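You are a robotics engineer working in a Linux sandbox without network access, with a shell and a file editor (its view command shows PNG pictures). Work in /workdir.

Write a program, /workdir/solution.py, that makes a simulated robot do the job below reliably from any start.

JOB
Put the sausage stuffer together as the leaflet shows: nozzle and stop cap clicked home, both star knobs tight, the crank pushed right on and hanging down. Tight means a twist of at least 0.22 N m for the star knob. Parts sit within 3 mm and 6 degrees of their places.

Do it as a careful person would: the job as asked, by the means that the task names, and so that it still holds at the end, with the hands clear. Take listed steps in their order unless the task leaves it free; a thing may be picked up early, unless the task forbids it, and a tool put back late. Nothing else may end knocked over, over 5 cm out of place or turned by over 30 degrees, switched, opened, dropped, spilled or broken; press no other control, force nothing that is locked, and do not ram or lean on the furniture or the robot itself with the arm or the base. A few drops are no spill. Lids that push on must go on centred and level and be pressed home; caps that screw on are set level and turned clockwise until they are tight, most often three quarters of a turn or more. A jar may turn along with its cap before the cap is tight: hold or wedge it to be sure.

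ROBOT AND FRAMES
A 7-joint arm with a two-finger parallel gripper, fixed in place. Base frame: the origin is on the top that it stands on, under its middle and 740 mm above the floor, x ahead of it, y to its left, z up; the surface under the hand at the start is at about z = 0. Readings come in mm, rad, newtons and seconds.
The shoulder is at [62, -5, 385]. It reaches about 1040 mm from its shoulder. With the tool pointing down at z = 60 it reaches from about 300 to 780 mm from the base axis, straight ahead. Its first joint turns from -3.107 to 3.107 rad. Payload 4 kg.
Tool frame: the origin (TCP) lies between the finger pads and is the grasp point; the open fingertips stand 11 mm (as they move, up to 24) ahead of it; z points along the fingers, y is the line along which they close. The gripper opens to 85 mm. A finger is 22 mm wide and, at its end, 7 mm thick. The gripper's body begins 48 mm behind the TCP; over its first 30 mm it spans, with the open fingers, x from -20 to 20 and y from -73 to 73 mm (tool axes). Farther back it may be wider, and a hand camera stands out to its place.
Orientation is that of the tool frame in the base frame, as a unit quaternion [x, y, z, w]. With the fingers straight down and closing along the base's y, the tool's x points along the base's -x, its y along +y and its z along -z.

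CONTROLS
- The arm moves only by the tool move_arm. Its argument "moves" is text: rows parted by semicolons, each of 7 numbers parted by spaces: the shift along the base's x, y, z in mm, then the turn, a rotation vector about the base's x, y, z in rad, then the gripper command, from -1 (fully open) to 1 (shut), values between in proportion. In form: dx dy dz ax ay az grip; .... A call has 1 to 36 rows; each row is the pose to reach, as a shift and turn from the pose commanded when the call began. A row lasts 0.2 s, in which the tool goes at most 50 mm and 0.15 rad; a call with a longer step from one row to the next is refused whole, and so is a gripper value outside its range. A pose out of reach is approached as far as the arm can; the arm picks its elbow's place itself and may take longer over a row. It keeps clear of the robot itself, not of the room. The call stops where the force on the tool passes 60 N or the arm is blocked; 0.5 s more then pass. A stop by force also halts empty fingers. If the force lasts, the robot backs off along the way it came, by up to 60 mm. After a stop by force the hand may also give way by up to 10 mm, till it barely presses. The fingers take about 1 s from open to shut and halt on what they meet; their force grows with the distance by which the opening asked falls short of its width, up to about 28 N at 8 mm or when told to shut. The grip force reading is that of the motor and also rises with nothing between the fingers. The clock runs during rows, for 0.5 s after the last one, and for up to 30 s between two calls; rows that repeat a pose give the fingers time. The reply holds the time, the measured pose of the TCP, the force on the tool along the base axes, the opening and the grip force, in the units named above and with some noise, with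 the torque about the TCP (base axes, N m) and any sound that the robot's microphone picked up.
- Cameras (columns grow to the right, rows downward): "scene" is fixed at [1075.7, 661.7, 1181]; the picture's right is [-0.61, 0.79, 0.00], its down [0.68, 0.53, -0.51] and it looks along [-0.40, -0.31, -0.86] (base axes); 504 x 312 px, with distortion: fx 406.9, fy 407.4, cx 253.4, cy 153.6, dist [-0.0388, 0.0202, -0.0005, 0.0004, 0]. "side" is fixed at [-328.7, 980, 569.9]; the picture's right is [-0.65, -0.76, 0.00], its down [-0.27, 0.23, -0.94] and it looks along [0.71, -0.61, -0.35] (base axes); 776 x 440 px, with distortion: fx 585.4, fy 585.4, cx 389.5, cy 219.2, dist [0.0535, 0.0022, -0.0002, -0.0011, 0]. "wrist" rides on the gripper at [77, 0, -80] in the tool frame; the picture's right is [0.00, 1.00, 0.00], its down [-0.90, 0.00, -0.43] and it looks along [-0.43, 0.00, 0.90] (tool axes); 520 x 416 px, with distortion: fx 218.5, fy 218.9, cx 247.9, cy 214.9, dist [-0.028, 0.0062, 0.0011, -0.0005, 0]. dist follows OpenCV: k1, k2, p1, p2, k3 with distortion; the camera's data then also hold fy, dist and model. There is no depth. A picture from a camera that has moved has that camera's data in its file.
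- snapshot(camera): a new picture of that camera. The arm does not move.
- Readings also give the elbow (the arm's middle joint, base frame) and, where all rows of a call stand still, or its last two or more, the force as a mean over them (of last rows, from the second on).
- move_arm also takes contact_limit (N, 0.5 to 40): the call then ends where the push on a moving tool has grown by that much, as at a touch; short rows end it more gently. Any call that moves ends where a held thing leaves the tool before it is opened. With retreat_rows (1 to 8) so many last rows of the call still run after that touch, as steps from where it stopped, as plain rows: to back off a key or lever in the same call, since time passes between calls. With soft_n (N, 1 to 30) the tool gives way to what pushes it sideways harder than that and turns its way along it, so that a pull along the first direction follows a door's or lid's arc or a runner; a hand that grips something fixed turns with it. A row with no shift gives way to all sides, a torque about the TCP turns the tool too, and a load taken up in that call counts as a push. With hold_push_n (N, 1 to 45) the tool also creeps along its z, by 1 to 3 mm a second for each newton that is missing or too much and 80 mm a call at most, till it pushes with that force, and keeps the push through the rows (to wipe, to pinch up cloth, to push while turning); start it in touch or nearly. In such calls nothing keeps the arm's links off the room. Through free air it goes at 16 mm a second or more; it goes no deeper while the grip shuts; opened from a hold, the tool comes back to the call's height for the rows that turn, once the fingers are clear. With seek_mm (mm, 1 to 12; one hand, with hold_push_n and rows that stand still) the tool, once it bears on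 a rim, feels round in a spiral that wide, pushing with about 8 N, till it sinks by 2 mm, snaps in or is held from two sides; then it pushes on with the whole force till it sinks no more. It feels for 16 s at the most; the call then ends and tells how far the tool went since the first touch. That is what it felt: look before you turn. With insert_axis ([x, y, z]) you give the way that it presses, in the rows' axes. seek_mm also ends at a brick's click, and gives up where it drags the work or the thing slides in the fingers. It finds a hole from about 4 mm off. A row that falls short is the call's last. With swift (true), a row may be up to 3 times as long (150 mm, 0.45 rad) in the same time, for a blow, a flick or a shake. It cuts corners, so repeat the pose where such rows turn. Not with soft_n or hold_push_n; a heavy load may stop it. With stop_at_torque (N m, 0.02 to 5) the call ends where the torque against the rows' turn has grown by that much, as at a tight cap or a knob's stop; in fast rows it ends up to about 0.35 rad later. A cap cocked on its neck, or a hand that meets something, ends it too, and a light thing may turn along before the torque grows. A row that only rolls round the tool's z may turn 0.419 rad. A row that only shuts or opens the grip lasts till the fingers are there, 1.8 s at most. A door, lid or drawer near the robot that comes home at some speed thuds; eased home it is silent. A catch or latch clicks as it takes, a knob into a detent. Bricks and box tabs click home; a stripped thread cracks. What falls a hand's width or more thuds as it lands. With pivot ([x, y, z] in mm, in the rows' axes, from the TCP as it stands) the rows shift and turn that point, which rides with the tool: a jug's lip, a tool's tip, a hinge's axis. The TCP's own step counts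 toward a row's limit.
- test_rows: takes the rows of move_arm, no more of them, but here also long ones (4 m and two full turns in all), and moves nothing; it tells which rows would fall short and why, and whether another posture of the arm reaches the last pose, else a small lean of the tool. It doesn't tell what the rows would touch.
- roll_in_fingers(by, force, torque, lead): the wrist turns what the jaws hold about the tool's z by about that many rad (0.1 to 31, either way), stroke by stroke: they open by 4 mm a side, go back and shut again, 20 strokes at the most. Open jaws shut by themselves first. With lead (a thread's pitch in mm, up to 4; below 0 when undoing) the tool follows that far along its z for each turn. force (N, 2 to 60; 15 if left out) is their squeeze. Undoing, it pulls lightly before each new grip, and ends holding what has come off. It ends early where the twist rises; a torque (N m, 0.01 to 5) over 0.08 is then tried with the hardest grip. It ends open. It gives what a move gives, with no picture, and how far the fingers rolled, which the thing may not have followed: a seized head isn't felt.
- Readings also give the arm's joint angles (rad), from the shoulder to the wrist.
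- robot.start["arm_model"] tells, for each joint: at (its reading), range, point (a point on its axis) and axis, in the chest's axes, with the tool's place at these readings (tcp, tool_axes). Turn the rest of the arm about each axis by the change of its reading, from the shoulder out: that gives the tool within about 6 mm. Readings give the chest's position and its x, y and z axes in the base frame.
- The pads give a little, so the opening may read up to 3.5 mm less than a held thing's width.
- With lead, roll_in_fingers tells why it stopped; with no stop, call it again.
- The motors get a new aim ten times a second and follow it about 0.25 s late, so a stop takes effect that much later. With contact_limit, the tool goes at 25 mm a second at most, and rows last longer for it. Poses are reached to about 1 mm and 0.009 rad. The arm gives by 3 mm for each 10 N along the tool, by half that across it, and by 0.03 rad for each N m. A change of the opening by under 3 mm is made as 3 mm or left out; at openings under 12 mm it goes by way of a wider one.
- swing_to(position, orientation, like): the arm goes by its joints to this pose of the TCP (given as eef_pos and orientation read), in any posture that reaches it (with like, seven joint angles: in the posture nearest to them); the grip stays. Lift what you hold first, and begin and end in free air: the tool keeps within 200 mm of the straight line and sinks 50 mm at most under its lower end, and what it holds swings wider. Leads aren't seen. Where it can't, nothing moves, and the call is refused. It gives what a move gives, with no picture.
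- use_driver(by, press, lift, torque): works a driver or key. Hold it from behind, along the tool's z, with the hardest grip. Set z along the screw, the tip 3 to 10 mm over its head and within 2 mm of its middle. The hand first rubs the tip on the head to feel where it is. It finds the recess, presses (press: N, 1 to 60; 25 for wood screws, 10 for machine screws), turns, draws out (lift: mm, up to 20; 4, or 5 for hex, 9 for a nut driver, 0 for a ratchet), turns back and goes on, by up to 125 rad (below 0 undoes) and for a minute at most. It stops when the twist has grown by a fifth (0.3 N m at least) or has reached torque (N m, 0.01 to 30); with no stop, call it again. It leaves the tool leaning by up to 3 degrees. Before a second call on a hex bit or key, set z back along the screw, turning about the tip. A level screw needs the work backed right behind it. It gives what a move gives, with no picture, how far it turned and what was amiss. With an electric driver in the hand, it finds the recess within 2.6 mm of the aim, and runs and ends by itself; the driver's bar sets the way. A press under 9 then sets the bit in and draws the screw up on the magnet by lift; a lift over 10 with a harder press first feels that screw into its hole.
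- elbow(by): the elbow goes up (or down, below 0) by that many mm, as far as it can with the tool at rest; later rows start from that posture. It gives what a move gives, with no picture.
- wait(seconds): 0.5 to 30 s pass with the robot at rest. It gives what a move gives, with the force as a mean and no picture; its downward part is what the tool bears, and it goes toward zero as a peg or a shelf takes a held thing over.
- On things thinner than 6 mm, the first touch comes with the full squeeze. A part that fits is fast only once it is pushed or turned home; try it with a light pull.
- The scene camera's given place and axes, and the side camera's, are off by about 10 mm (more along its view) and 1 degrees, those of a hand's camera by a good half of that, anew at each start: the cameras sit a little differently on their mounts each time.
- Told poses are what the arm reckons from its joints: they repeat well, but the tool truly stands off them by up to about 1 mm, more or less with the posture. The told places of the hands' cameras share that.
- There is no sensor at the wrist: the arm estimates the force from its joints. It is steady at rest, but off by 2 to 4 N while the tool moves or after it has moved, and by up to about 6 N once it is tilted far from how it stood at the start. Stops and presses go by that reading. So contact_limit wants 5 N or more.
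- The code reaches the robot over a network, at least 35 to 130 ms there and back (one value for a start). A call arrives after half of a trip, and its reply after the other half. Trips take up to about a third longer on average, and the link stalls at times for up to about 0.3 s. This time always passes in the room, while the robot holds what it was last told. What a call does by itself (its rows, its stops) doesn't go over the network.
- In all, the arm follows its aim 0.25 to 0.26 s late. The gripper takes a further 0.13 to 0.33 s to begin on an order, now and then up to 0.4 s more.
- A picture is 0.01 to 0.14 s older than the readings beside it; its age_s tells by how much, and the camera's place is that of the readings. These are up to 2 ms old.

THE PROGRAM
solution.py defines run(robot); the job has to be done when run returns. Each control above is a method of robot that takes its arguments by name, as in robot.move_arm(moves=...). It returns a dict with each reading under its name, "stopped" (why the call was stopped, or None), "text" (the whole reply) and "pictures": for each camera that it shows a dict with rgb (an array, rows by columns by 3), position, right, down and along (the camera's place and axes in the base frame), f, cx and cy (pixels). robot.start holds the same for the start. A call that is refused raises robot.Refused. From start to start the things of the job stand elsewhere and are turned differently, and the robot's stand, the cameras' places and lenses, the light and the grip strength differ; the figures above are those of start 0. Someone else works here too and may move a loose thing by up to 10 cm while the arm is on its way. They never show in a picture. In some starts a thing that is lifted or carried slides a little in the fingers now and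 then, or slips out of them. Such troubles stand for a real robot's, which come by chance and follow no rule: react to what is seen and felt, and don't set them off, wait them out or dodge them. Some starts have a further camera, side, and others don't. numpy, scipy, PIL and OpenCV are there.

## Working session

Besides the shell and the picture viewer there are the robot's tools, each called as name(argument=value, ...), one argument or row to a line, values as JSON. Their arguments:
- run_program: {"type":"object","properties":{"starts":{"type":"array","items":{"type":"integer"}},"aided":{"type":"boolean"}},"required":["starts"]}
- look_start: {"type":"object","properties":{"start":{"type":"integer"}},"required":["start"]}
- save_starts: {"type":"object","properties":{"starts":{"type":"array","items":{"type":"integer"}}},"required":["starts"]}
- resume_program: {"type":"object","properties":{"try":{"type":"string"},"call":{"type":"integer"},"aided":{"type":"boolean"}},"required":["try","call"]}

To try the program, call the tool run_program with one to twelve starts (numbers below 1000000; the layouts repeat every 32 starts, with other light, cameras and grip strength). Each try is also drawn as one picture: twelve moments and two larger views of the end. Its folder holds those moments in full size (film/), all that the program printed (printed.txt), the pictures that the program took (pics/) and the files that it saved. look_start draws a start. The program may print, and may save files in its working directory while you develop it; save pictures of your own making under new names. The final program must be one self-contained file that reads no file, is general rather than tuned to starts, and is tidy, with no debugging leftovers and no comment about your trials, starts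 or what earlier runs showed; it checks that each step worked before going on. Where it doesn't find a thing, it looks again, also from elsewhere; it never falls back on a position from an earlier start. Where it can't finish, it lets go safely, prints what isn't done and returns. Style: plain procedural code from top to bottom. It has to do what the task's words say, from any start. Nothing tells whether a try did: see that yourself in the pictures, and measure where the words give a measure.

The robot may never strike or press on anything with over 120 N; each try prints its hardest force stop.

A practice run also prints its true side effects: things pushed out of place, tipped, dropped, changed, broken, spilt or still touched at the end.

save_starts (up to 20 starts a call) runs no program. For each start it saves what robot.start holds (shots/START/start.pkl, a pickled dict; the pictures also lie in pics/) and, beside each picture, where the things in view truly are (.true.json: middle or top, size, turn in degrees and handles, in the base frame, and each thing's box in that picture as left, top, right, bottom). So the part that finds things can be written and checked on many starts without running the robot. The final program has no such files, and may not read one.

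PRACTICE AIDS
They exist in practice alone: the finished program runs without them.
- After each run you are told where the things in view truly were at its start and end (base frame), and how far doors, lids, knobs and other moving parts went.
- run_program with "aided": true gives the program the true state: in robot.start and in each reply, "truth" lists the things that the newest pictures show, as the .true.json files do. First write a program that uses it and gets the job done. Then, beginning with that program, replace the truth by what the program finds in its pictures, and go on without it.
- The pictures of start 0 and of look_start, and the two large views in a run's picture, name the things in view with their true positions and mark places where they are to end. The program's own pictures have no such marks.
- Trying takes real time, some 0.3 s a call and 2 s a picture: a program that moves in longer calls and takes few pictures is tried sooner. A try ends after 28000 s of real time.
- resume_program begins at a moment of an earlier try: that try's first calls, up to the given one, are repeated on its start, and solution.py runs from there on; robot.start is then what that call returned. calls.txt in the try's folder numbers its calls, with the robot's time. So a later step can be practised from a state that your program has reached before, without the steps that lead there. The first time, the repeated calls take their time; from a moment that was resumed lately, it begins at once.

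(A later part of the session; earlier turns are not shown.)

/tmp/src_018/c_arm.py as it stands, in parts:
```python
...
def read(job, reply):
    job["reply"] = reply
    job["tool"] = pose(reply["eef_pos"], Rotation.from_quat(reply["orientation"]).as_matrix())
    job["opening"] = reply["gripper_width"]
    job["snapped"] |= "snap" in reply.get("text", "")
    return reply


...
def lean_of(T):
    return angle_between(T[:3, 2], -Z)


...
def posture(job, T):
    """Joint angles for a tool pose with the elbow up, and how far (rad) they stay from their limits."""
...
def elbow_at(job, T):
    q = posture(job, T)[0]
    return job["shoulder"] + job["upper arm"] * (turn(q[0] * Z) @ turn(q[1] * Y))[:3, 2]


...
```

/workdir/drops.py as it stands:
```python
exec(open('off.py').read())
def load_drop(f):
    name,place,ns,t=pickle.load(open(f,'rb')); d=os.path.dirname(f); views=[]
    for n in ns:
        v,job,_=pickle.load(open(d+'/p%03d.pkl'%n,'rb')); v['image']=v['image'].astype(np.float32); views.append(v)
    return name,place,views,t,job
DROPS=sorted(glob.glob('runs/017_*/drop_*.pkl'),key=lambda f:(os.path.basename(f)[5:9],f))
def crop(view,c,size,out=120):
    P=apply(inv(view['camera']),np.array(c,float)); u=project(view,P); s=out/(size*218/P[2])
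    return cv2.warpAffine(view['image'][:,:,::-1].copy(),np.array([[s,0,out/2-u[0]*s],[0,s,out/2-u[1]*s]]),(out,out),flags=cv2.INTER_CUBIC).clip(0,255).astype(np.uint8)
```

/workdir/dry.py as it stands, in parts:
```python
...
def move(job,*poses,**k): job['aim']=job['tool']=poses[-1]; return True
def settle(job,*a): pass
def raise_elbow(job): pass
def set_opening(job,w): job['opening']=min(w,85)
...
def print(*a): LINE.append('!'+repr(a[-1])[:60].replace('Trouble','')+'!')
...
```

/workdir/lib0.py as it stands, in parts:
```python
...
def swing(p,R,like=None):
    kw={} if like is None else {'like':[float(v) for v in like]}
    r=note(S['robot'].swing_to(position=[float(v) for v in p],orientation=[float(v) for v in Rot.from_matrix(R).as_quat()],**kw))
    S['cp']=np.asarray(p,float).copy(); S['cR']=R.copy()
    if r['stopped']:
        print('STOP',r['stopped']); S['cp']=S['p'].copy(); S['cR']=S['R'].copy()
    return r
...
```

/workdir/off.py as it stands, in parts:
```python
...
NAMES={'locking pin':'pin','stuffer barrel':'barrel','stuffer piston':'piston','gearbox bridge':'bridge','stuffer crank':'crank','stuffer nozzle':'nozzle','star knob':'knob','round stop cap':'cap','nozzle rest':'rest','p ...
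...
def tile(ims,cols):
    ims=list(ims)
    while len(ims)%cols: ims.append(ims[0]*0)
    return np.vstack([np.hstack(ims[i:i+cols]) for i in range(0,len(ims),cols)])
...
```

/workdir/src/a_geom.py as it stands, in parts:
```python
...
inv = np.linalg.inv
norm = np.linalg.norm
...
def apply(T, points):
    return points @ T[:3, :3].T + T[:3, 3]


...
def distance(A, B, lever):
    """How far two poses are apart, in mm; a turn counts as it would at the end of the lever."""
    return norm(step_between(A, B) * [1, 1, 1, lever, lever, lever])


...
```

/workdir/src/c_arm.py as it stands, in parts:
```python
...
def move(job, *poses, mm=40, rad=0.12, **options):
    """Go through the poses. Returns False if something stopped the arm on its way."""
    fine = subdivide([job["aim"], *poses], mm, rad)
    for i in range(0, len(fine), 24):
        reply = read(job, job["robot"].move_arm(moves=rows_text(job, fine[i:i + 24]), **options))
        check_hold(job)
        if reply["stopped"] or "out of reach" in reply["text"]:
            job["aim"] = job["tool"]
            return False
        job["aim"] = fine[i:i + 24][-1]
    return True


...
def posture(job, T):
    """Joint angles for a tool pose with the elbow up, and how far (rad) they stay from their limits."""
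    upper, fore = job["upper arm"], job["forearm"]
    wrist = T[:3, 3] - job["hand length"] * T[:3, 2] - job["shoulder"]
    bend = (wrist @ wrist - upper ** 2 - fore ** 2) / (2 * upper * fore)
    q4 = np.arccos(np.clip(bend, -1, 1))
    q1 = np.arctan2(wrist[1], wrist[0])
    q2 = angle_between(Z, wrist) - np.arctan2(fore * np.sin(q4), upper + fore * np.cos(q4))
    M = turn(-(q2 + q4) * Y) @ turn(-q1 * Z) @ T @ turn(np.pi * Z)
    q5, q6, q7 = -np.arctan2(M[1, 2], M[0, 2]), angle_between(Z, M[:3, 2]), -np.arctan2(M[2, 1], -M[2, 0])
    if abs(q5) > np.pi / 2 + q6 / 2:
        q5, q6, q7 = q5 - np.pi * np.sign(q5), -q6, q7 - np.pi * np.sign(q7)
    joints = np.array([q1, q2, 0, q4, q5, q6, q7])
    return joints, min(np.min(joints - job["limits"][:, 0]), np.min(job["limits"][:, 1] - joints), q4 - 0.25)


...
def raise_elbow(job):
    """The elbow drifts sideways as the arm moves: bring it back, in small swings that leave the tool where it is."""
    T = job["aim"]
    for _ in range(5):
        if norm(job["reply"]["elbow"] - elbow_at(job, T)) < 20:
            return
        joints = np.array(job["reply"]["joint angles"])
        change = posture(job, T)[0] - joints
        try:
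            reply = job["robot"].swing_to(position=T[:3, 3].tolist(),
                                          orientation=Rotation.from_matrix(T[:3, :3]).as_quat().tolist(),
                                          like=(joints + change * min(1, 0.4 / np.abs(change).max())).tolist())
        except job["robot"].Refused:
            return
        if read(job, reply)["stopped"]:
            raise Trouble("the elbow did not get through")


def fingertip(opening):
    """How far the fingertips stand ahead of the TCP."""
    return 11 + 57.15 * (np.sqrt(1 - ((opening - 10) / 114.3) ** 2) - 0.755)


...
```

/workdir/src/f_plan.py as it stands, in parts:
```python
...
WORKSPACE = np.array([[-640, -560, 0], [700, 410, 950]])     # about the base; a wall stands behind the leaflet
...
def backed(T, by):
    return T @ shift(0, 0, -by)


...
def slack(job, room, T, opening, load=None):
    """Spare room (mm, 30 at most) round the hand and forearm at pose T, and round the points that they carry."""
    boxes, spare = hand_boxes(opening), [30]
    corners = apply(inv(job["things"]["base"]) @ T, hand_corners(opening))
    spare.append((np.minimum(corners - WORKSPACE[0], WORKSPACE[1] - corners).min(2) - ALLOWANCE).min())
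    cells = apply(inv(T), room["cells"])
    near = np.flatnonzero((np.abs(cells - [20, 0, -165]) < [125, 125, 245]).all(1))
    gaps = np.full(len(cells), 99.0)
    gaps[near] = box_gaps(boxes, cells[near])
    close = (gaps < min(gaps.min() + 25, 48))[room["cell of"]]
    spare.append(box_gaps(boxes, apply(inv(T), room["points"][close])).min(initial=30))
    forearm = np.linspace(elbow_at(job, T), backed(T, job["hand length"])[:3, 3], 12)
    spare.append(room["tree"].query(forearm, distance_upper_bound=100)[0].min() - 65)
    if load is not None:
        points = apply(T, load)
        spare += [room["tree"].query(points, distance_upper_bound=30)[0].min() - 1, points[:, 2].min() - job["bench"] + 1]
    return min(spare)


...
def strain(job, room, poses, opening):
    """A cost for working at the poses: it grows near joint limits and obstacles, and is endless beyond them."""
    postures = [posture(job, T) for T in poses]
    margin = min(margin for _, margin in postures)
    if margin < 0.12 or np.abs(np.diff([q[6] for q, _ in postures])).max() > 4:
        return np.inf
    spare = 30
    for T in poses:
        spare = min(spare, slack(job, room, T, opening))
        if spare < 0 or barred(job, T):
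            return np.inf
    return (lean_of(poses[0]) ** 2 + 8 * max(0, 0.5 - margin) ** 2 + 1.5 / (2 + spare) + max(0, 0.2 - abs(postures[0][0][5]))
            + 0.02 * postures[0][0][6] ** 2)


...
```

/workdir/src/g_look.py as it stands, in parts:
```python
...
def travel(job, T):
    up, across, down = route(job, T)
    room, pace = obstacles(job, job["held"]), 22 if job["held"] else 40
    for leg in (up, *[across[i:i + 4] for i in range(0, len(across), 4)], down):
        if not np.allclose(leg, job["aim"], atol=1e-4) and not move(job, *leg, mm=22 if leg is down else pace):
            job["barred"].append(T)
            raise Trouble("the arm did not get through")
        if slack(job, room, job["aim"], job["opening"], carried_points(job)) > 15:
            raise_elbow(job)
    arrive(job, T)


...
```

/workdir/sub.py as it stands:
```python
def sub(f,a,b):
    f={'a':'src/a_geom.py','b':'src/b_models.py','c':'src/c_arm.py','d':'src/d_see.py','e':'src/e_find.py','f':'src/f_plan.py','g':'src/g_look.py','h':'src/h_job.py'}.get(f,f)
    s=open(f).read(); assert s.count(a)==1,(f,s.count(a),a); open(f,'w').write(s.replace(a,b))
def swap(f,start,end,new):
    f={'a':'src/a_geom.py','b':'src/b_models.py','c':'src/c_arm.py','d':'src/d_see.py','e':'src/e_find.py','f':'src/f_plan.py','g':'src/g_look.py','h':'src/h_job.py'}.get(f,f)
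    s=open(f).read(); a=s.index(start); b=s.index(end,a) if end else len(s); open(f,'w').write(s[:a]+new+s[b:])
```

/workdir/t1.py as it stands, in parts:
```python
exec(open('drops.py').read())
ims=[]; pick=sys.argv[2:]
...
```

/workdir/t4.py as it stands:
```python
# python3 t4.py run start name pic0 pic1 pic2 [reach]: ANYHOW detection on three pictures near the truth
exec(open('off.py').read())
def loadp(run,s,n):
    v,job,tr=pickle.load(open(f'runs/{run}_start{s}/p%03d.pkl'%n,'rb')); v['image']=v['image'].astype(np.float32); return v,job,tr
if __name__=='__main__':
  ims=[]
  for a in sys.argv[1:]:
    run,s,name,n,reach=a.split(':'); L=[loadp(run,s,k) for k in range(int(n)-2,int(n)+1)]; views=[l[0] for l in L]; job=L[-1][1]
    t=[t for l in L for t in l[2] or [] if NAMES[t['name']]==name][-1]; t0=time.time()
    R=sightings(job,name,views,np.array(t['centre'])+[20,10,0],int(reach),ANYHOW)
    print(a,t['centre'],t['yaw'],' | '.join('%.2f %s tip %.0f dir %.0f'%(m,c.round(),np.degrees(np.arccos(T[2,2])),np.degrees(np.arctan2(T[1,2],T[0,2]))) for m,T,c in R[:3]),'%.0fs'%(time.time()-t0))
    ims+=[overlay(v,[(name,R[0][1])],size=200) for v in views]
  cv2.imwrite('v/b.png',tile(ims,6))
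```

```bash
cd /workdir && export OMP_NUM_THREADS=1; cat > /tmp/t8.py <<'EOF'
exec(open('t4.py').read().split("if __name__")[0])
v,job,tr=loadp('019',36,112); T=job['tool']; Bi=inv(job['things']['base'])
print(apply(Bi,T[:3,3]).round(),'elbow',apply(Bi,elbow_at(job,T)).round(),'wrist',apply(Bi,backed(T,job['hand length'])[:3,3]).round(),posture(job,T)[0].round(2),'shoulder',apply(Bi,job['shoulder']).round())
v,job,tr=loadp('019',36,113); T=job['tool']
print(apply(Bi,T[:3,3]).round(),'elbow',apply(Bi,elbow_at(job,T)).round(),'wrist',apply(Bi,backed(T,job['hand length'])[:3,3]).round(),posture(job,T)[0].round(2))
EOF
python3 /tmp/t8.py; python3 - <<'EOF'
from sub import *
sub('c','''    if abs(q5) > np.pi / 2 + q6 / 2:
        q5, q6, q7 = q5 - np.pi * np.sign(q5), -q6, q7 - np.pi * np.sign(q7)
    joints = np.array([q1, q2, 0, q4, q5, q6, q7])
    return joints, min(np.min(joints - job["limits"][:, 0]), np.min(job["limits"][:, 1] - joints), q4 - 0.25)
''','''    joints = np.array([q1, q2, 0, q4, q5, q6, q7])
    return joints, min(*(joints - job["limits"][:, 0]), *(job["limits"][:, 1] - joints), q4 - 0.25, 2.4 - abs(q5), q6 - 0.18)
''')
sub('c','''"""Joint angles for a tool pose with the elbow up, and how far (rad) they stay from their limits."""''','''"""Joint angles for a tool pose with the elbow up, and how far (rad) they stay from limits and straight joints."""''')
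sub('c','''    for _ in range(5):
        if norm(job["reply"]["elbow"]''','''    for most in (0.4, 0.4, 0.4, 0.4, 4 if T[2, 3] > 280 else 0.4):
        if norm(job["reply"]["elbow"]''')
sub('c','min(1, 0.4 / np.abs(change).max())','min(1, most / np.abs(change).max())')
sub('f','''    spare.append(room["tree"].query(forearm, distance_upper_bound=100)[0].min() - 65)
''','''    spare.append(room["tree"].query(forearm, distance_upper_bound=100)[0].min() - 65)
    spare.append(WORKSPACE[1, 1] - apply(inv(job["things"]["base"]), forearm)[:, 1].max() - 50)
''')
sub('f','''    return (lean_of(poses[0]) ** 2 + 8 * max(0, 0.5 - margin) ** 2 + 1.5 / (2 + spare) + max(0, 0.2 - abs(postures[0][0][5]))
            + 0.02 * postures[0][0][6] ** 2)''','''    return lean_of(poses[0]) ** 2 + 8 * max(0, 0.5 - margin) ** 2 + 1.5 / (2 + spare) + 0.02 * postures[0][0][6] ** 2''')
EOF
pkill -f dry.py; (python3 dry.py 0 1 2 3 4 5 6 > /tmp/dry_a.txt 2>&1 &); timeout 560 python3 dry.py 7 8 9 10 11 13 15 | sed 's/\(![^!]*! \)\1*/\1/g' | cut -c1-220; sleep 20; sed 's/\(![^!]*! \)\1*/\1/g' /tmp/dry_a.txt | cut -c1-220
```

```text
[160.  62.  83.] elbow [-71. -32. 467.] wrist [ 156. -165.  294.] [ 0.25  1.37  0.    0.78 -0.7   1.5  -0.46] shoulder [-427.  176.  384.]
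[116. 183. 126.] elbow [-132.  258.  673.] wrist [-35. 285. 376.] [ 1.05  0.81  0.    2.    1.8   0.48 -2.5 ]
7 ok (cap0>0) noz0 (pin28>90) pin45 bar7 pis12 bri12 kno0 (kno12>0) kno0 cap0 (cra12>0) cra55 31s
8 ok (bar7>0) noz12 (pin0>90) pin45 bar7 pis12 (bri24>0) bri12 kno0 kno0 cap12 (cra36>0) cra55 32s
9 ok (pin15>90) noz15 pin45 bar7 pis24 bri0 kno0 (kno24>0) kno0 cap12 (cra25>0) cra55 22s
10 ok (pin15>90) noz24 pin45 bar7 pis24 (bri24>0) bri24 kno0 kno0 cap12 (cra24>0) cra55 18s
11 ok (cap12>0) noz15 (pis12>0) (pin28>90) pin45 bar7 pis0 (bri36>0) bri24 (kno24>0) kno0 (kno24>0) kno0 cap0 (cra24>0) cra55 55s
13 ok (cap12>0) noz24 (bar7>0) (pin28>90) pin45 bar7 pis12 bri0 kno0 (kno24>0) kno0 cap0 (cra36>0) cra55 50s
15 ok (cap12>0) noz24 (pin28>90) pin45 bar7 pis12 bri0 kno0 (kno24>0) kno0 cap12 (cra24>0) cra55 34s
0 ok noz15 (pin30>90) pin45 bar7 pis12 bri24 (kno24>0) kno0 (kno12>0) kno0 (cap24>0) cap12 (cra24>0) cra55 35s
1 ok (pin0>90) noz24 pin45 bar7 pis12 bri0 kno0 kno0 cap0 (cra12>0) cra55 19s
2 ok noz24 (pin28>90) pin55 bar14 pis0 bri0 kno0 (kno12>0) kno0 cap12 cra45 25s
3 ok noz0 (pin28>90) pin45 bar7 pis12 bri0 (kno12>0) kno0 (kno12>0) kno0 cap12 (cra24>0) cra55 25s
4 ok noz0 (pin28>90) pin45 bar7 pis12 bri0 kno0 kno0 cap12 (cra36>0) cra55 19s
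5 ok (bri0>0) noz15 (bar7>0) (pin28>90) pin45 bar7 pis36 bri0 (kno36>0) kno0 (kno24>0) kno0 cap12 (cra24>0) cra45 55s
6 ok noz12 (pin28>90) pin55 bar14 pis12 bri12 kno0 kno0 cap12 (cra24>0) cra55 19s
```

```bash
cd /workdir && export OMP_NUM_THREADS=1; python3 - <<'EOF'
from sub import *
sub('c','''        if reply["stopped"] or "out of reach" in reply["text"]:''','''        if reply["stopped"] or "out of reach" in reply["text"] or "leant on" in reply["text"]:''')
swap('c','def raise_elbow','def fingertip','''def swing(job, joints):
    """Keep the tool's pose and take the posture nearest to these joint angles. False if the arm meets something."""
    orientation = Rotation.from_matrix(job["aim"][:3, :3]).as_quat()
    reply = job["robot"].swing_to(position=job["aim"][:3, 3].tolist(), orientation=orientation.tolist(), like=joints.tolist())
    return not read(job, reply)["stopped"] and "leant on" not in reply["text"]


def raise_elbow(job):
    """The elbow drifts sideways as the arm moves: bring it back, in small swings unless the hand is high up."""
    T = job["aim"]
    for most in (0.4, 0.4, 0.4, 0.4, 4 if T[2, 3] > 280 else 0.4):
        joints = np.array(job["reply"]["joint angles"])
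        change = posture(job, T)[0] - joints
        if norm(job["reply"]["elbow"] - elbow_at(job, T)) < 20:
            return
        with suppress(job["robot"].Refused):
            if not swing(job, joints + change * min(1, most / np.abs(change).max())):
                swing(job, joints)
                return


''')
sub('g','''        if not np.allclose(leg, job["aim"], atol=1e-4) and not move(job, *leg, mm=22 if leg is down else pace):
            job["barred"].append(T)
''','''        way = [job["aim"], *leg]
        if not np.allclose(way, way[0], atol=1e-4) and not move(job, *leg, mm=22 if leg is down else pace):
            passed = np.argmin([distance(place, job["tool"], 200) for place in way])
            move(job, *way[max(passed - 1, 0)::-1], mm=22)
            job["barred"].append(T)
''')
EOF
for a in "32 crank" "32 bridge" "34 crank" "39 piston"; do set -- $a; echo "-- $a"; sed -n "/^== $2 /,/^RESULT/p" runs/019_start$1/log.txt | grep "sightings" | head -4 | cut -c1-170; done; echo; sed -n '/^== knob 1R/,/^RESULT/p' runs/019_start42/log.txt | grep "plan knob 1 cost\|sightings\|Trouble" | cut -c1-150 | head -14; sed -n '/^== cap /,/^RESULT/p' runs/019_start42/log.txt | cut -c1-150 | head -16
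```

```text
-- 32 crank
  sightings crank pic 14 ['0.27 [ 187. -128.   14.] tip 95', '0.22 [124. 202.  17.] tip 8', '0.19 [ 68. 222.  17.] tip 3']
  sightings crank pic 17 ['0.22 [ 185. -130.   17.] tip 13', '0.19 [ 194. -126.    4.] tip 78', '0.18 [ 164. -129.   16.] tip 11']
  sightings crank pic 20 ['0.22 [-165.  234.   18.] tip 3', '0.21 [-161.  225.   16.] tip 9', '0.21 [ 137. -152.   12.] tip 88']
  sightings crank pic 23 ['0.25 [-94. 220.  18.] tip 4', '0.21 [ -19. -213.   18.] tip 4', '0.14 [-181. -105.   15.] tip 88']
-- 32 bridge
  sightings bridge pic 190 ['0.48 [157. 105.  22.] tip 90', '0.24 [145. 127.  22.] tip 90', '0.17 [209. 102.  22.] tip 90']
  sightings bridge pic 193 ['0.24 [175. 104.  22.] tip 90', '0.21 [131. 106.  22.] tip 90', '0.15 [209. 102.  22.] tip 90']
  sightings bridge pic 196 ['0.46 [157. 105.  22.] tip 91', '0.20 [156.  91.  22.] tip 89', '0.20 [118. 107.  22.] tip 92']
  sightings bridge pic 199 ['0.03 [-320.   28.   22.] tip 86']
-- 34 crank
  sightings crank pic 14 ['0.25 [255. 192.  19.] tip 3', '0.18 [245. 198.  17.] tip 12', '0.17 [256. 190.  10.] tip 93']
  sightings crank pic 17 ['0.22 [ 229. -210.    8.] tip 82', '0.21 [ 238. -165.    7.] tip 77', '0.17 [ 214. -215.   11.] tip 89']
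  sightings crank pic 20 ['0.17 [-100.  229.   16.] tip 5', '0.17 [-157.  258.   17.] tip 4', '0.12 [-134.  217.   19.] tip 9']
  sightings crank pic 23 ['0.18 [ 229. -163.   10.] tip 76', '0.15 [263. 192.  10.] tip 93', '0.14 [252. 242.  12.] tip 95']
-- 39 piston
  sightings piston pic 31 ['0.49 [-158.  -16.   39.] tip 0', '0.15 [-65. -58.  42.] tip 2', '0.14 [25. 46. 38.] tip 104']
  sightings piston pic 34 ['0.50 [-157.  -16.   39.] tip 0', '0.12 [-22.  50.  36.] tip 103']
  sightings piston pic 40 ['0.17 [-128.  256.   41.] tip 3', '0.14 [-43. 218.  34.] tip 102', '0.13 [-65. 230.  33.] tip 91']
  sightings piston pic 43 ['0.15 [62. 29. 32.] tip 99', '0.15 [ 93. 234.  30.] tip 102', '0.14 [144. 261.  40.] tip 3']

 plan knob 1 cost 0.9 lean 20>20 width 38 opening 60 to tip 180
  sightings knob 1 pic 74 ['0.58 [-179.  100.   14.] tip 179', '0.43 [-176.   98.   12.] tip 3', '0.39 [-179.  101.   15.] tip 70']
  sightings knob 1 pic 77 ['0.50 [-179.  100.   15.] tip 180', '0.28 [-183.  100.    9.] tip 57', '0.28 [-177.  100.   12.] tip 9']
 plan knob 1 cost 0.8 lean 20>20 width 38 opening 60 to tip 180
  sightings knob 1 pic 84 ['0.57 [-180.  100.   14.] tip 179', '0.43 [-176.   98.   13.] tip 3', '0.41 [-179.  101.   15.] tip 70']
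  sightings knob 1 pic 87 ['0.49 [-180.  100.   14.] tip 180', '0.27 [-180.  100.   15.] tip 71', '0.27 [-178.  100.   11.] tip 10']
 plan knob 1 cost 0.8 lean 20>20 width 38 opening 60 to tip 180
  sightings knob 1 pic 94 ['0.57 [-180.  100.   14.] tip 179', '0.44 [-176.   99.   13.] tip 3', '0.40 [-180.  100.   15.] tip 69']
  sightings knob 1 pic 97 ['0.49 [-180.  100.   14.] tip 179', '0.28 [-183.  100.    8.] tip 57', '0.28 [-178.  100.   17.] tip 74']
 plan knob 1 cost 0.8 lean 20>19 width 38 opening 60 to tip 180
  sightings knob 1 pic 104 ['0.57 [-180.  100.   14.] tip 179', '0.44 [-176.   98.   13.] tip 3', '0.41 [-180.  100.   15.] tip 69']
  sightings knob 1 pic 107 ['0.50 [-180.  100.   14.] tip 180', '0.27 [-183.  100.    8.] tip 57', '0.27 [-178.  101.   17.] tip 74']
 plan knob 1 cost 0.8 lean 20>20 width 38 opening 60 to tip 180
  sightings knob 1 pic 114 ['0.57 [-180.  100.   14.] tip 179', '0.43 [-176.   98.   13.] tip 3', '0.39 [-180.  101.   15.] tip 70']
== cap (call 352, 888 s real)
  approach cap pic 45 ok sup 0.47 col 0.95 [0.6 0.2 -0.1 | 0.0 0.0 -0.3] w=48.4
  look_in_hand cap pic 46 ok sup 0.43 col 0.92 [-0.0 0.4 0.2 | -0.4 -0.8 0.0] w=26.8
  sightings cap pic 49 ['0.65 [-240. -154.   13.] tip 81', '0.49 [-239. -154.   16.] tip 126', '0.45 [-237. -153.   17.] tip 154']
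  sightings cap pic 52 ['0.41 [-237. -151.   10.] tip 16', '0.37 [-238. -154.   18.] tip 135', '0.35 [-240. -152.   13.] tip 80']
== capR (call 424, 1026 s real)
 plan cap cost 0.3 lean 16>0 width 26 opening 48 to tip 0
  approach cap pic 54 ok sup 0.33 col 0.93 [0.6 -0.4 -0.2 | -0.0 0.0 1.1] w=46.8
Trouble: the fingers did not close on the cap
 plan cap cost 0.3 lean 16>0 width 26 opening 48 to tip 0
  approach cap pic 56 ok sup 0.34 col 0.93 [0.2 1.6 -0.2 | 0.0 -0.0 -0.2] w=48.4
  look_in_hand cap pic 57 ok sup 0.28 col 0.79 [-1.0 -0.3 0.1 | 0.7 -0.5 0.0] w=26.8
  look_in_hand cap pic 58 ok sup 0.27 col 0.77 [0.1 0.1 0.3 | 0.4 -0.5 -0.0] w=26.8
RESULT cap16:ok!
```

```bash
cd /workdir && export OMP_NUM_THREADS=1; cat > /tmp/t9.py <<'EOF'
exec(open('t4.py').read().split("if __name__")[0])
exec(open('drops.py').read().split("DROPS=")[1].split("\n",1)[1])
ims=[]
for s,name,ns,size in ((42,'cap',(47,48,49,50,51,52),60),(32,'crank',(12,13,14,15,16,17),170),(34,'crank',(12,13,14),170),(39,'piston',(38,39,40),300),(32,'bridge',(188,189,190,191,192,193),240)):
    L=[loadp('019',s,k) for k in ns]
    t=[t for l in L for t in l[2] or [] if NAMES[t['name']]==name][-1]
    for l,n in zip(L,ns):
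        im=crop(l[0],t['centre'],size,220); cv2.putText(im,'%d:%d'%(s,n),(2,14),0,.5,(0,255,255),1); ims.append(im)
cv2.imwrite('v/b.png',tile(ims,6))
EOF
python3 /tmp/t9.py; sed -n "/^== piston /,/^RESULT/p" runs/019_start39/log.txt | cut -c1-200 | head -14
```

```text
== piston (call 206, 555 s real)
  approach piston pic 27 ok sup 0.56 col 0.83 [0.3 -0.7 0.9 | -0.2 -0.2 1.6] w=36.1
  look_in_hand piston pic 28 ok sup 0.54 col 0.80 [1.2 0.0 -1.4 | 0.1 -0.6 0.0] w=14.0
   #231 move_arm {} t=377 F=[ 0.3 -0.9 -1.6] M=[0.17, -0.05, 0.32] w=0.0 stopped in row 5: the held thing left the tool; the commanded pose is now the measured one
Trouble: the piston slipped
  sightings piston pic 31 ['0.49 [-158.  -16.   39.] tip 0', '0.15 [-65. -58.  42.] tip 2', '0.14 [25. 46. 38.] tip 104']
  sightings piston pic 34 ['0.50 [-157.  -16.   39.] tip 0', '0.12 [-22.  50.  36.] tip 103']
  approach piston pic 36 ok sup 0.52 col 0.83 [0.2 -0.1 0.9 | 0.0 -0.1 0.3] w=36.1
  look_in_hand piston pic 37 ok sup 0.51 col 0.85 [0.0 -0.0 -1.5 | 0.0 0.1 0.1] w=14.0
   #304 move_arm {} t=479 F=[-0.3 -0.3 -0.2] M=[0.1, -0.07, -0.08] w=34.4 heard: thud
  sightings piston pic 40 ['0.17 [-128.  256.   41.] tip 3', '0.14 [-43. 218.  34.] tip 102', '0.13 [-65. 230.  33.] tip 91']
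  sightings piston pic 43 ['0.15 [62. 29. 32.] tip 99', '0.15 [ 93. 234.  30.] tip 102', '0.14 [144. 261.  40.] tip 3']
  sightings piston pic 46 ['0.43 [-170. -180.   49.] tip 96', '0.22 [-363.  124.   35.] tip 106', '0.17 [-71. -54.  41.] tip 2']
  sightings piston pic 49 ['0.23 [-171. -177.   44.] tip 95', '0.20 [-182. -179.   41.] tip 96', '0.13 [-70. -54.  40.] tip 0']
```

View /workdir/v/b.png

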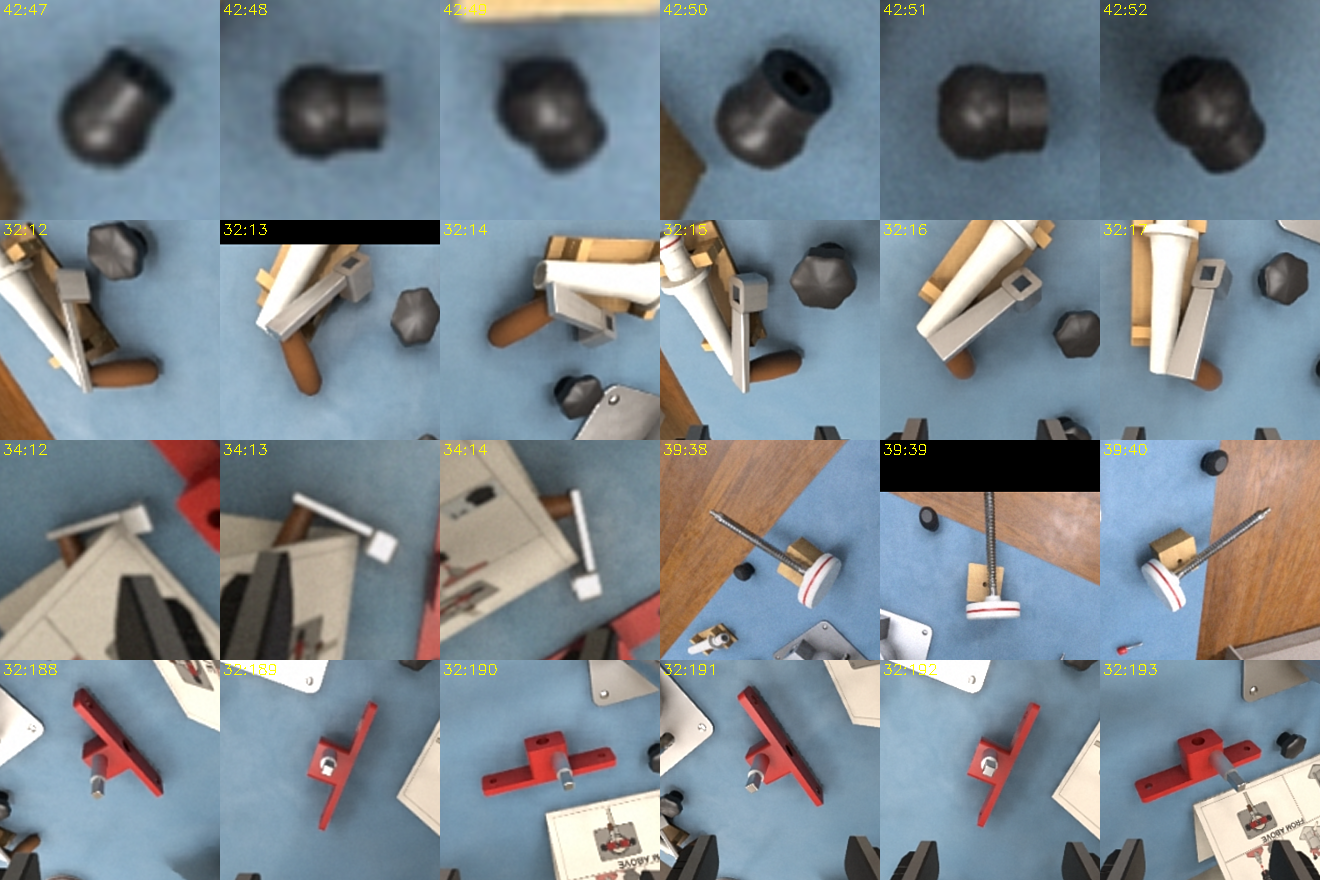

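```bash
cd /workdir; ls; wc -l src/*.py
```

```text
build.py
calib.pkl
cam0.py
dbg.py
drops.py
dry.py
ex.py
fit14.pkl
fit14b.pkl
geom_old.py
he14.npy
kin0.py
lib0.py
mkstate.py
mon.py
montage.py
off.py
pics
runs
shapefit.py
shots
show.py
solution.py
src
st.pkl
start0
sub.py
t1.py
t2.py
t3.py
t4.py
tri.py
v
vis0.py
worlds.pkl
x1.py
x2.py
  152 src/a_geom.py
   84 src/b_models.py
  163 src/c_arm.py
  167 src/d_see.py
  183 src/e_find.py
  370 src/f_plan.py
  211 src/g_look.py
  309 src/h_job.py
 1639 total
```

```bash
cd /workdir; cat src/a_*.py src/b_*.py
```

```text
from contextlib import suppress
from itertools import product

import cv2
import numpy as np
from scipy.optimize import least_squares
from scipy.spatial import cKDTree
from scipy.spatial.transform import Rotation

# ---------------------------------------------------------------------------
# Poses (4 x 4 matrices, mm and rad)
# ---------------------------------------------------------------------------

X, Y, Z = np.eye(3)
SAME = np.eye(4)
inv = np.linalg.inv
norm = np.linalg.norm


def unit(v):
    return v / np.maximum(norm(v, axis=-1, keepdims=True), 1e-9)


def pose(place, axes):
    T = np.eye(4)
    T[:3, :3], T[:3, 3] = axes, place
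    return T


def shift(x, y, z):
    return pose([x, y, z], np.eye(3))


def turn(vector):
    return pose([0, 0, 0], Rotation.from_rotvec(vector).as_matrix())


def twist(six):
    """The pose made of a shift (first three numbers) and a rotation vector."""
    return pose(six[:3], Rotation.from_rotvec(six[3:]).as_matrix())


def standing(x, y, yaw):
    return shift(x, y, 0) @ turn(yaw * Z)


def heading(T):
    return np.arctan2(T[1, 0], T[0, 0])


def apply(T, points):
    return points @ T[:3, :3].T + T[:3, 3]


def step_between(A, B):
    """Shift and turn from pose A to pose B, in base axes."""
    return np.r_[B[:3, 3] - A[:3, 3], Rotation.from_matrix(B[:3, :3] @ A[:3, :3].T).as_rotvec()]


def distance(A, B, lever):
    """How far two poses are apart, in mm; a turn counts as it would at the end of the lever."""
    return norm(step_between(A, B) * [1, 1, 1, lever, lever, lever])


def angle_between(a, b):
    return np.arctan2(norm(np.cross(a, b)), a @ b)


# ---------------------------------------------------------------------------
# Shapes: stacks of rings, from which outlines are worked out for any view
# ---------------------------------------------------------------------------

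def circle(radius, x=0, y=0, n=24):
    a = np.arange(n) * 2 * np.pi / n
    return np.c_[x + radius * np.cos(a), y + radius * np.sin(a)]


def rectangle(x0, x1, y0, y1, corner=0):
    if not corner:
        return np.array([[x1, y1], [x0, y1], [x0, y0], [x1, y0]], float)
    arcs = circle(corner, n=16)
    middles = rectangle(x0 + corner, x1 - corner, y0 + corner, y1 - corner)
    return np.array([middles[k] + arcs[(4 * k + j) % 16] for k in range(4) for j in range(5)])


def rings(outline, levels, place=SAME):
    """The outline scaled about its middle and raised, once for each (scale, z)."""
    middle = outline.mean(0)
    return apply(place, np.array([np.c_[middle + s * (outline - middle), np.full(len(outline), z)]
                                  for s, z in levels]))


def lathe(profile, place=SAME, n=24):
    return rings(circle(1, n=n), profile, place)


def prism(outline, z0, z1, place=SAME):
    return rings(outline, [(0, z0), (1, z0), (1, z1), (0, z1)], place)


def patch(outline, z, place=SAME):
    return rings(outline, [(1, z), (0, z)], place)


def spread_points(triangles, spacing):
    """Points spread over the triangles, and for each the index of its triangle."""
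    counts = np.ceil(norm(triangles - np.roll(triangles, 1, 1), axis=2).max(1) / spacing).astype(int)
    points, owners = [], []
    for n in np.unique(counts):
        i, j = np.tril_indices(n + 1)
        points.append((np.c_[n - i, i - j, j] / n @ triangles[counts == n]).reshape(-1, 3))
        owners.append(np.repeat(np.flatnonzero(counts == n), len(i)))
    points, owners = np.concatenate(points), np.concatenate(owners)
    keep = np.unique((points / spacing).round(), axis=0, return_index=True)[1]
    return points[keep], owners[keep]


def joined(placed):
    """One shape's outline made of several (shape, pose) pairs."""
    shape = {key: np.concatenate([apply(T, part[key]) for part, T in placed]) for key in ("points", "triangles")}
    shape.update({key: np.concatenate([part[key] @ T[:3, :3].T for part, T in placed]) for key in ("spans", "sides")})
    return {**shape, "sharp": np.concatenate([part["sharp"] for part, _ in placed])}


def make_shape(*pieces, spacing=3):
    """From (colour, rings) pieces: points along every edge with the normals on both sides, triangles, and a skin."""
    edges, triangles, colours = [], [], []
    for colour, V in pieces:
        W = np.roll(V, -1, 1)
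        normal = unit(np.cross(W[1:] - V[:-1], V[1:] - W[:-1]))
        padded = np.concatenate([normal[:1], normal, normal[-1:]])
        rim = np.zeros(V.shape[:2] + (1,))
        rim[[0, -1]] = 1
        edges.append(np.concatenate([V, W, padded[:-1], padded[1:], rim], 2).reshape(-1, 13))
        edges.append(np.concatenate([V[:-1], V[1:], normal, np.roll(normal, 1, 1), 0 * rim[1:]], 2).reshape(-1, 13))
        triangles.append(np.stack([V[:-1], W[:-1], W[1:]], 2).reshape(-1, 3, 3))
        triangles.append(np.stack([V[:-1], W[1:], V[1:]], 2).reshape(-1, 3, 3))
        colours += [colour] * (2 * len(triangles[-1]))
    E, triangles = np.concatenate(edges), np.concatenate(triangles)
    length = norm(E[:, 3:6] - E[:, :3], axis=1)
    bend = np.sum(E[:, 6:9] * E[:, 9:12], 1)
    count = np.ceil(length / 2.137).astype(int) * ((length > 0.01) & ((bend < 0.99999) | (E[:, 12] > 0)))
    index = np.repeat(np.arange(len(E)), count)
    share = (np.arange(len(index)) - (np.cumsum(count) - count)[index] + 0.5) / count[index]
    span = (E[:, 3:6] - E[:, :3])[index]
    normals = np.cross(triangles[:, 1] - triangles[:, 0], triangles[:, 2] - triangles[:, 0])
    real = norm(normals, axis=1) > 0.01
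    skin, owners = spread_points(triangles[real], spacing)
    return {"points": E[index, :3] + span * share[:, None], "spans": span / count[index, None],
            "sides": E[index, 6:12].reshape(-1, 2, 3), "sharp": ((bend < 0.6) | (E[:, 12] > 0))[index],
            "triangles": triangles[real], "skin": skin, "normals": unit(normals[real][owners]),
            "colours": np.array(colours)[real][owners]}


# ---------------------------------------------------------------------------
# The things of the job, each in its own frame (z up as it stands on the bench)
# ---------------------------------------------------------------------------

FORWARD = turn(np.pi / 2 * X)       # lays a shape's z axis along -y, the stuffer's front
STAR = circle(1) * np.tile([16.3, 17.6, 18.8, 17.6], 6)[:, None]
SHAFT = shift(11.9, 0, 27.5) @ FORWARD
LEANING = shift(0, 0, 5) @ turn(np.radians(60) * X)

SHAPES = {
    "base": make_shape(
        ("pale", prism(rectangle(-94.6, 94.6, -89.8, 59.4, 11.8), 0, 5.2)),
        ("pale", lathe([(45.8, 5.2), (45.8, 52.2), (50.1, 52.2), (50.1, 61.7), (45.6, 61.7), (43.6, 52), (0, 52)], n=48)),
        ("dark", patch(circle(10.6), 52.1)),
        ("pale", rings(rectangle(-19.8, 19.8, -82, -40), [(1, 5.2), (1, 47.3), (0, 47.3)])),
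        ("any", patch(circle(3, 11.8, -69.9), 47.4)),
        ("any", patch(circle(11.9, 0, 26.5), 82.1, FORWARD)),
        *[("any", lathe([(7.8, 5.2), (7.8, 137.6), (3.8, 137.6), (3.8, 173), (0, 173)], shift(x, 0, 0)))
          for x in (-66.1, 66.1)]),
    "nozzle": make_shape(
        ("pale", lathe([(0, -26), (9.1, -26), (10.3, -24.4), (10.3, -18), (8.5, -18), (8.5, -8.3), (10.3, -8.3), (10.3, 0),
                        (18.1, 0), (18.1, 4.2), (13.7, 4.2), (10.6, 25.3), (8.6, 95), (0, 95)]))),
    "pin": make_shape(
        ("any", lathe([(0, -34), (1.1, -34), (2.1, -32), (2.1, 0)], n=12)),
        ("red", lathe([(0, 0), (6.3, 0), (7.3, 2.8), (7.3, 15.6), (4.9, 19), (0, 19)]))),
    "barrel": make_shape(
        ("any", lathe([(41.3, 99.8), (40, 96), (40, 0), (43, 0), (43, 96.3), (46.1, 96.3), (46.1, 99.8)], n=48)),
        ("pale", lathe([(46.1, 99.8), (41.3, 99.8)], n=48))),
    "piston": make_shape(
        ("pale", lathe([(0, 0), (38.6, 0), (38.6, 19.8), (12.9, 19.8), (12.9, 25.5), (6.8, 25.5)], n=40)),
        ("red", lathe([(38.8, 8.5), (38.8, 11.5)], n=40)),
        ("any", lathe([(6.8, 25.5), (6.8, 166.4), (3.9, 166.4), (3.9, 177.5), (0, 177.5)], n=16))),
    "bridge": make_shape(
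        ("red", prism(rectangle(-80, 80, -16, 16, 6.2), 0, 7.7)),
        ("red", rings(rectangle(-20, 24, -16, 16, 5.4), [(1, 7.7), (1, 43.8), (0, 43.8)])),
        ("any", patch(circle(7.4), 43.9)),
        *[("any", patch(circle(4.4, x), 7.8)) for x in (-66.1, 66.1)],
        ("pale", lathe([(8.5, 16), (8.5, 49.1), (0, 49.1)], SHAFT)),
        ("any", rings(rectangle(-4.6, 4.6, -4.6, 4.6), [(1, 49.1), (1, 69.6), (0, 69.6)], SHAFT))),
    "knob": make_shape(
        ("dark", lathe([(0, 3), (4, 3), (4, 0), (10.9, 0), (10.9, 18.1)])),
        ("dark", rings(STAR, [(0, 18.1), (1, 18.1), (1, 28), (0, 30)]))),
    "cap": make_shape(
        ("dark", lathe([(0, 6), (4.2, 6), (4.2, 0), (11, 0), (11, 10.4), (13.1, 15.8), (12.5, 22.4), (6.7, 28), (0, 28)]))),
    "crank": make_shape(
        ("pale", prism(rectangle(-11.1, 11.1, -11.1, 11.1, 4.6), 0, 18)),
        ("any", patch(rectangle(-5.1, 5.1, -5.1, 5.1), 18.1)),
        ("pale", prism(rectangle(-8.6, 8.6, -75.5, -10), 0, 5.8)),
        ("brown", lathe([(7.7, 5.8), (10.9, 29.8), (11, 51.7), (7, 58), (0, 58)], shift(0, -65, 0)))),
    "block": make_shape(
        ("wood", prism(rectangle(-25, 25, -25, 25), 0, 40))),
    "rest": make_shape(
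        ("wood", prism(rectangle(-24, 24, -50, 50), 0, 5)),
        *[("wood", prism(rectangle(x - 6, x + 6, y - 4, y + 4), 5, 26)) for x in (-18, 18) for y in (-37, 37)]),
    "leaflet": make_shape(
        ("pale", prism(rectangle(-210, 210, 0, 300), -2, 0, LEANING)), spacing=8),
    "unseen": make_shape(
        ("any", patch(rectangle(-480, 480, -260, 240), 185)), spacing=12),
    "stand": make_shape(
        ("dark", prism(circle(112), 0, 68)),
        ("dark", prism(rectangle(-100, 115, -125, 225), 68, 100)),
        ("dark", lathe([(45, 100), (45, 120), (26, 120), (26, 900)], shift(-60, 180, 0), 12)),
        ("pale", lathe([(50, 100), (50, 450), (0, 450)], shift(60, 0, 0), 12)), spacing=10),
}


def tipped(name, degrees, first=SAME, height=0):
    """A thing's pose when it is tipped forward by so much and its lowest point is so high over the bench."""
    T = turn(np.radians(degrees) * X) @ first
    return shift(0, 0, height - apply(T, SHAPES[name]["skin"])[:, 2].min()) @ T


# How things lie at the start, if not upright, and other ways in which they come to lie after a fall.
LYING = {"nozzle": shift(0, 0, 26) @ FORWARD, "pin": shift(0, 0, 7.4) @ FORWARD}
TIPPED = {"nozzle": [tipped("nozzle", 96), tipped("nozzle", 80, height=4), tipped("nozzle", 110)],
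          "pin": [tipped("pin", 78, height=2), tipped("pin", 105)],
          "barrel": [tipped("barrel", 88.2)],
          "piston": [tipped("piston", 102)],
          "bridge": [tipped("bridge", -90)],
          "knob": [tipped("knob", 90), tipped("knob", 66), tipped("knob", 66, turn(np.pi / 6 * Z)), tipped("knob", 180)],
          "cap": [tipped("cap", degrees) for degrees in (84, 130, 155, 180)],
          "crank": [tipped("crank", 90, turn(side * np.pi / 2 * Z)) for side in (-1, 1)]}
```

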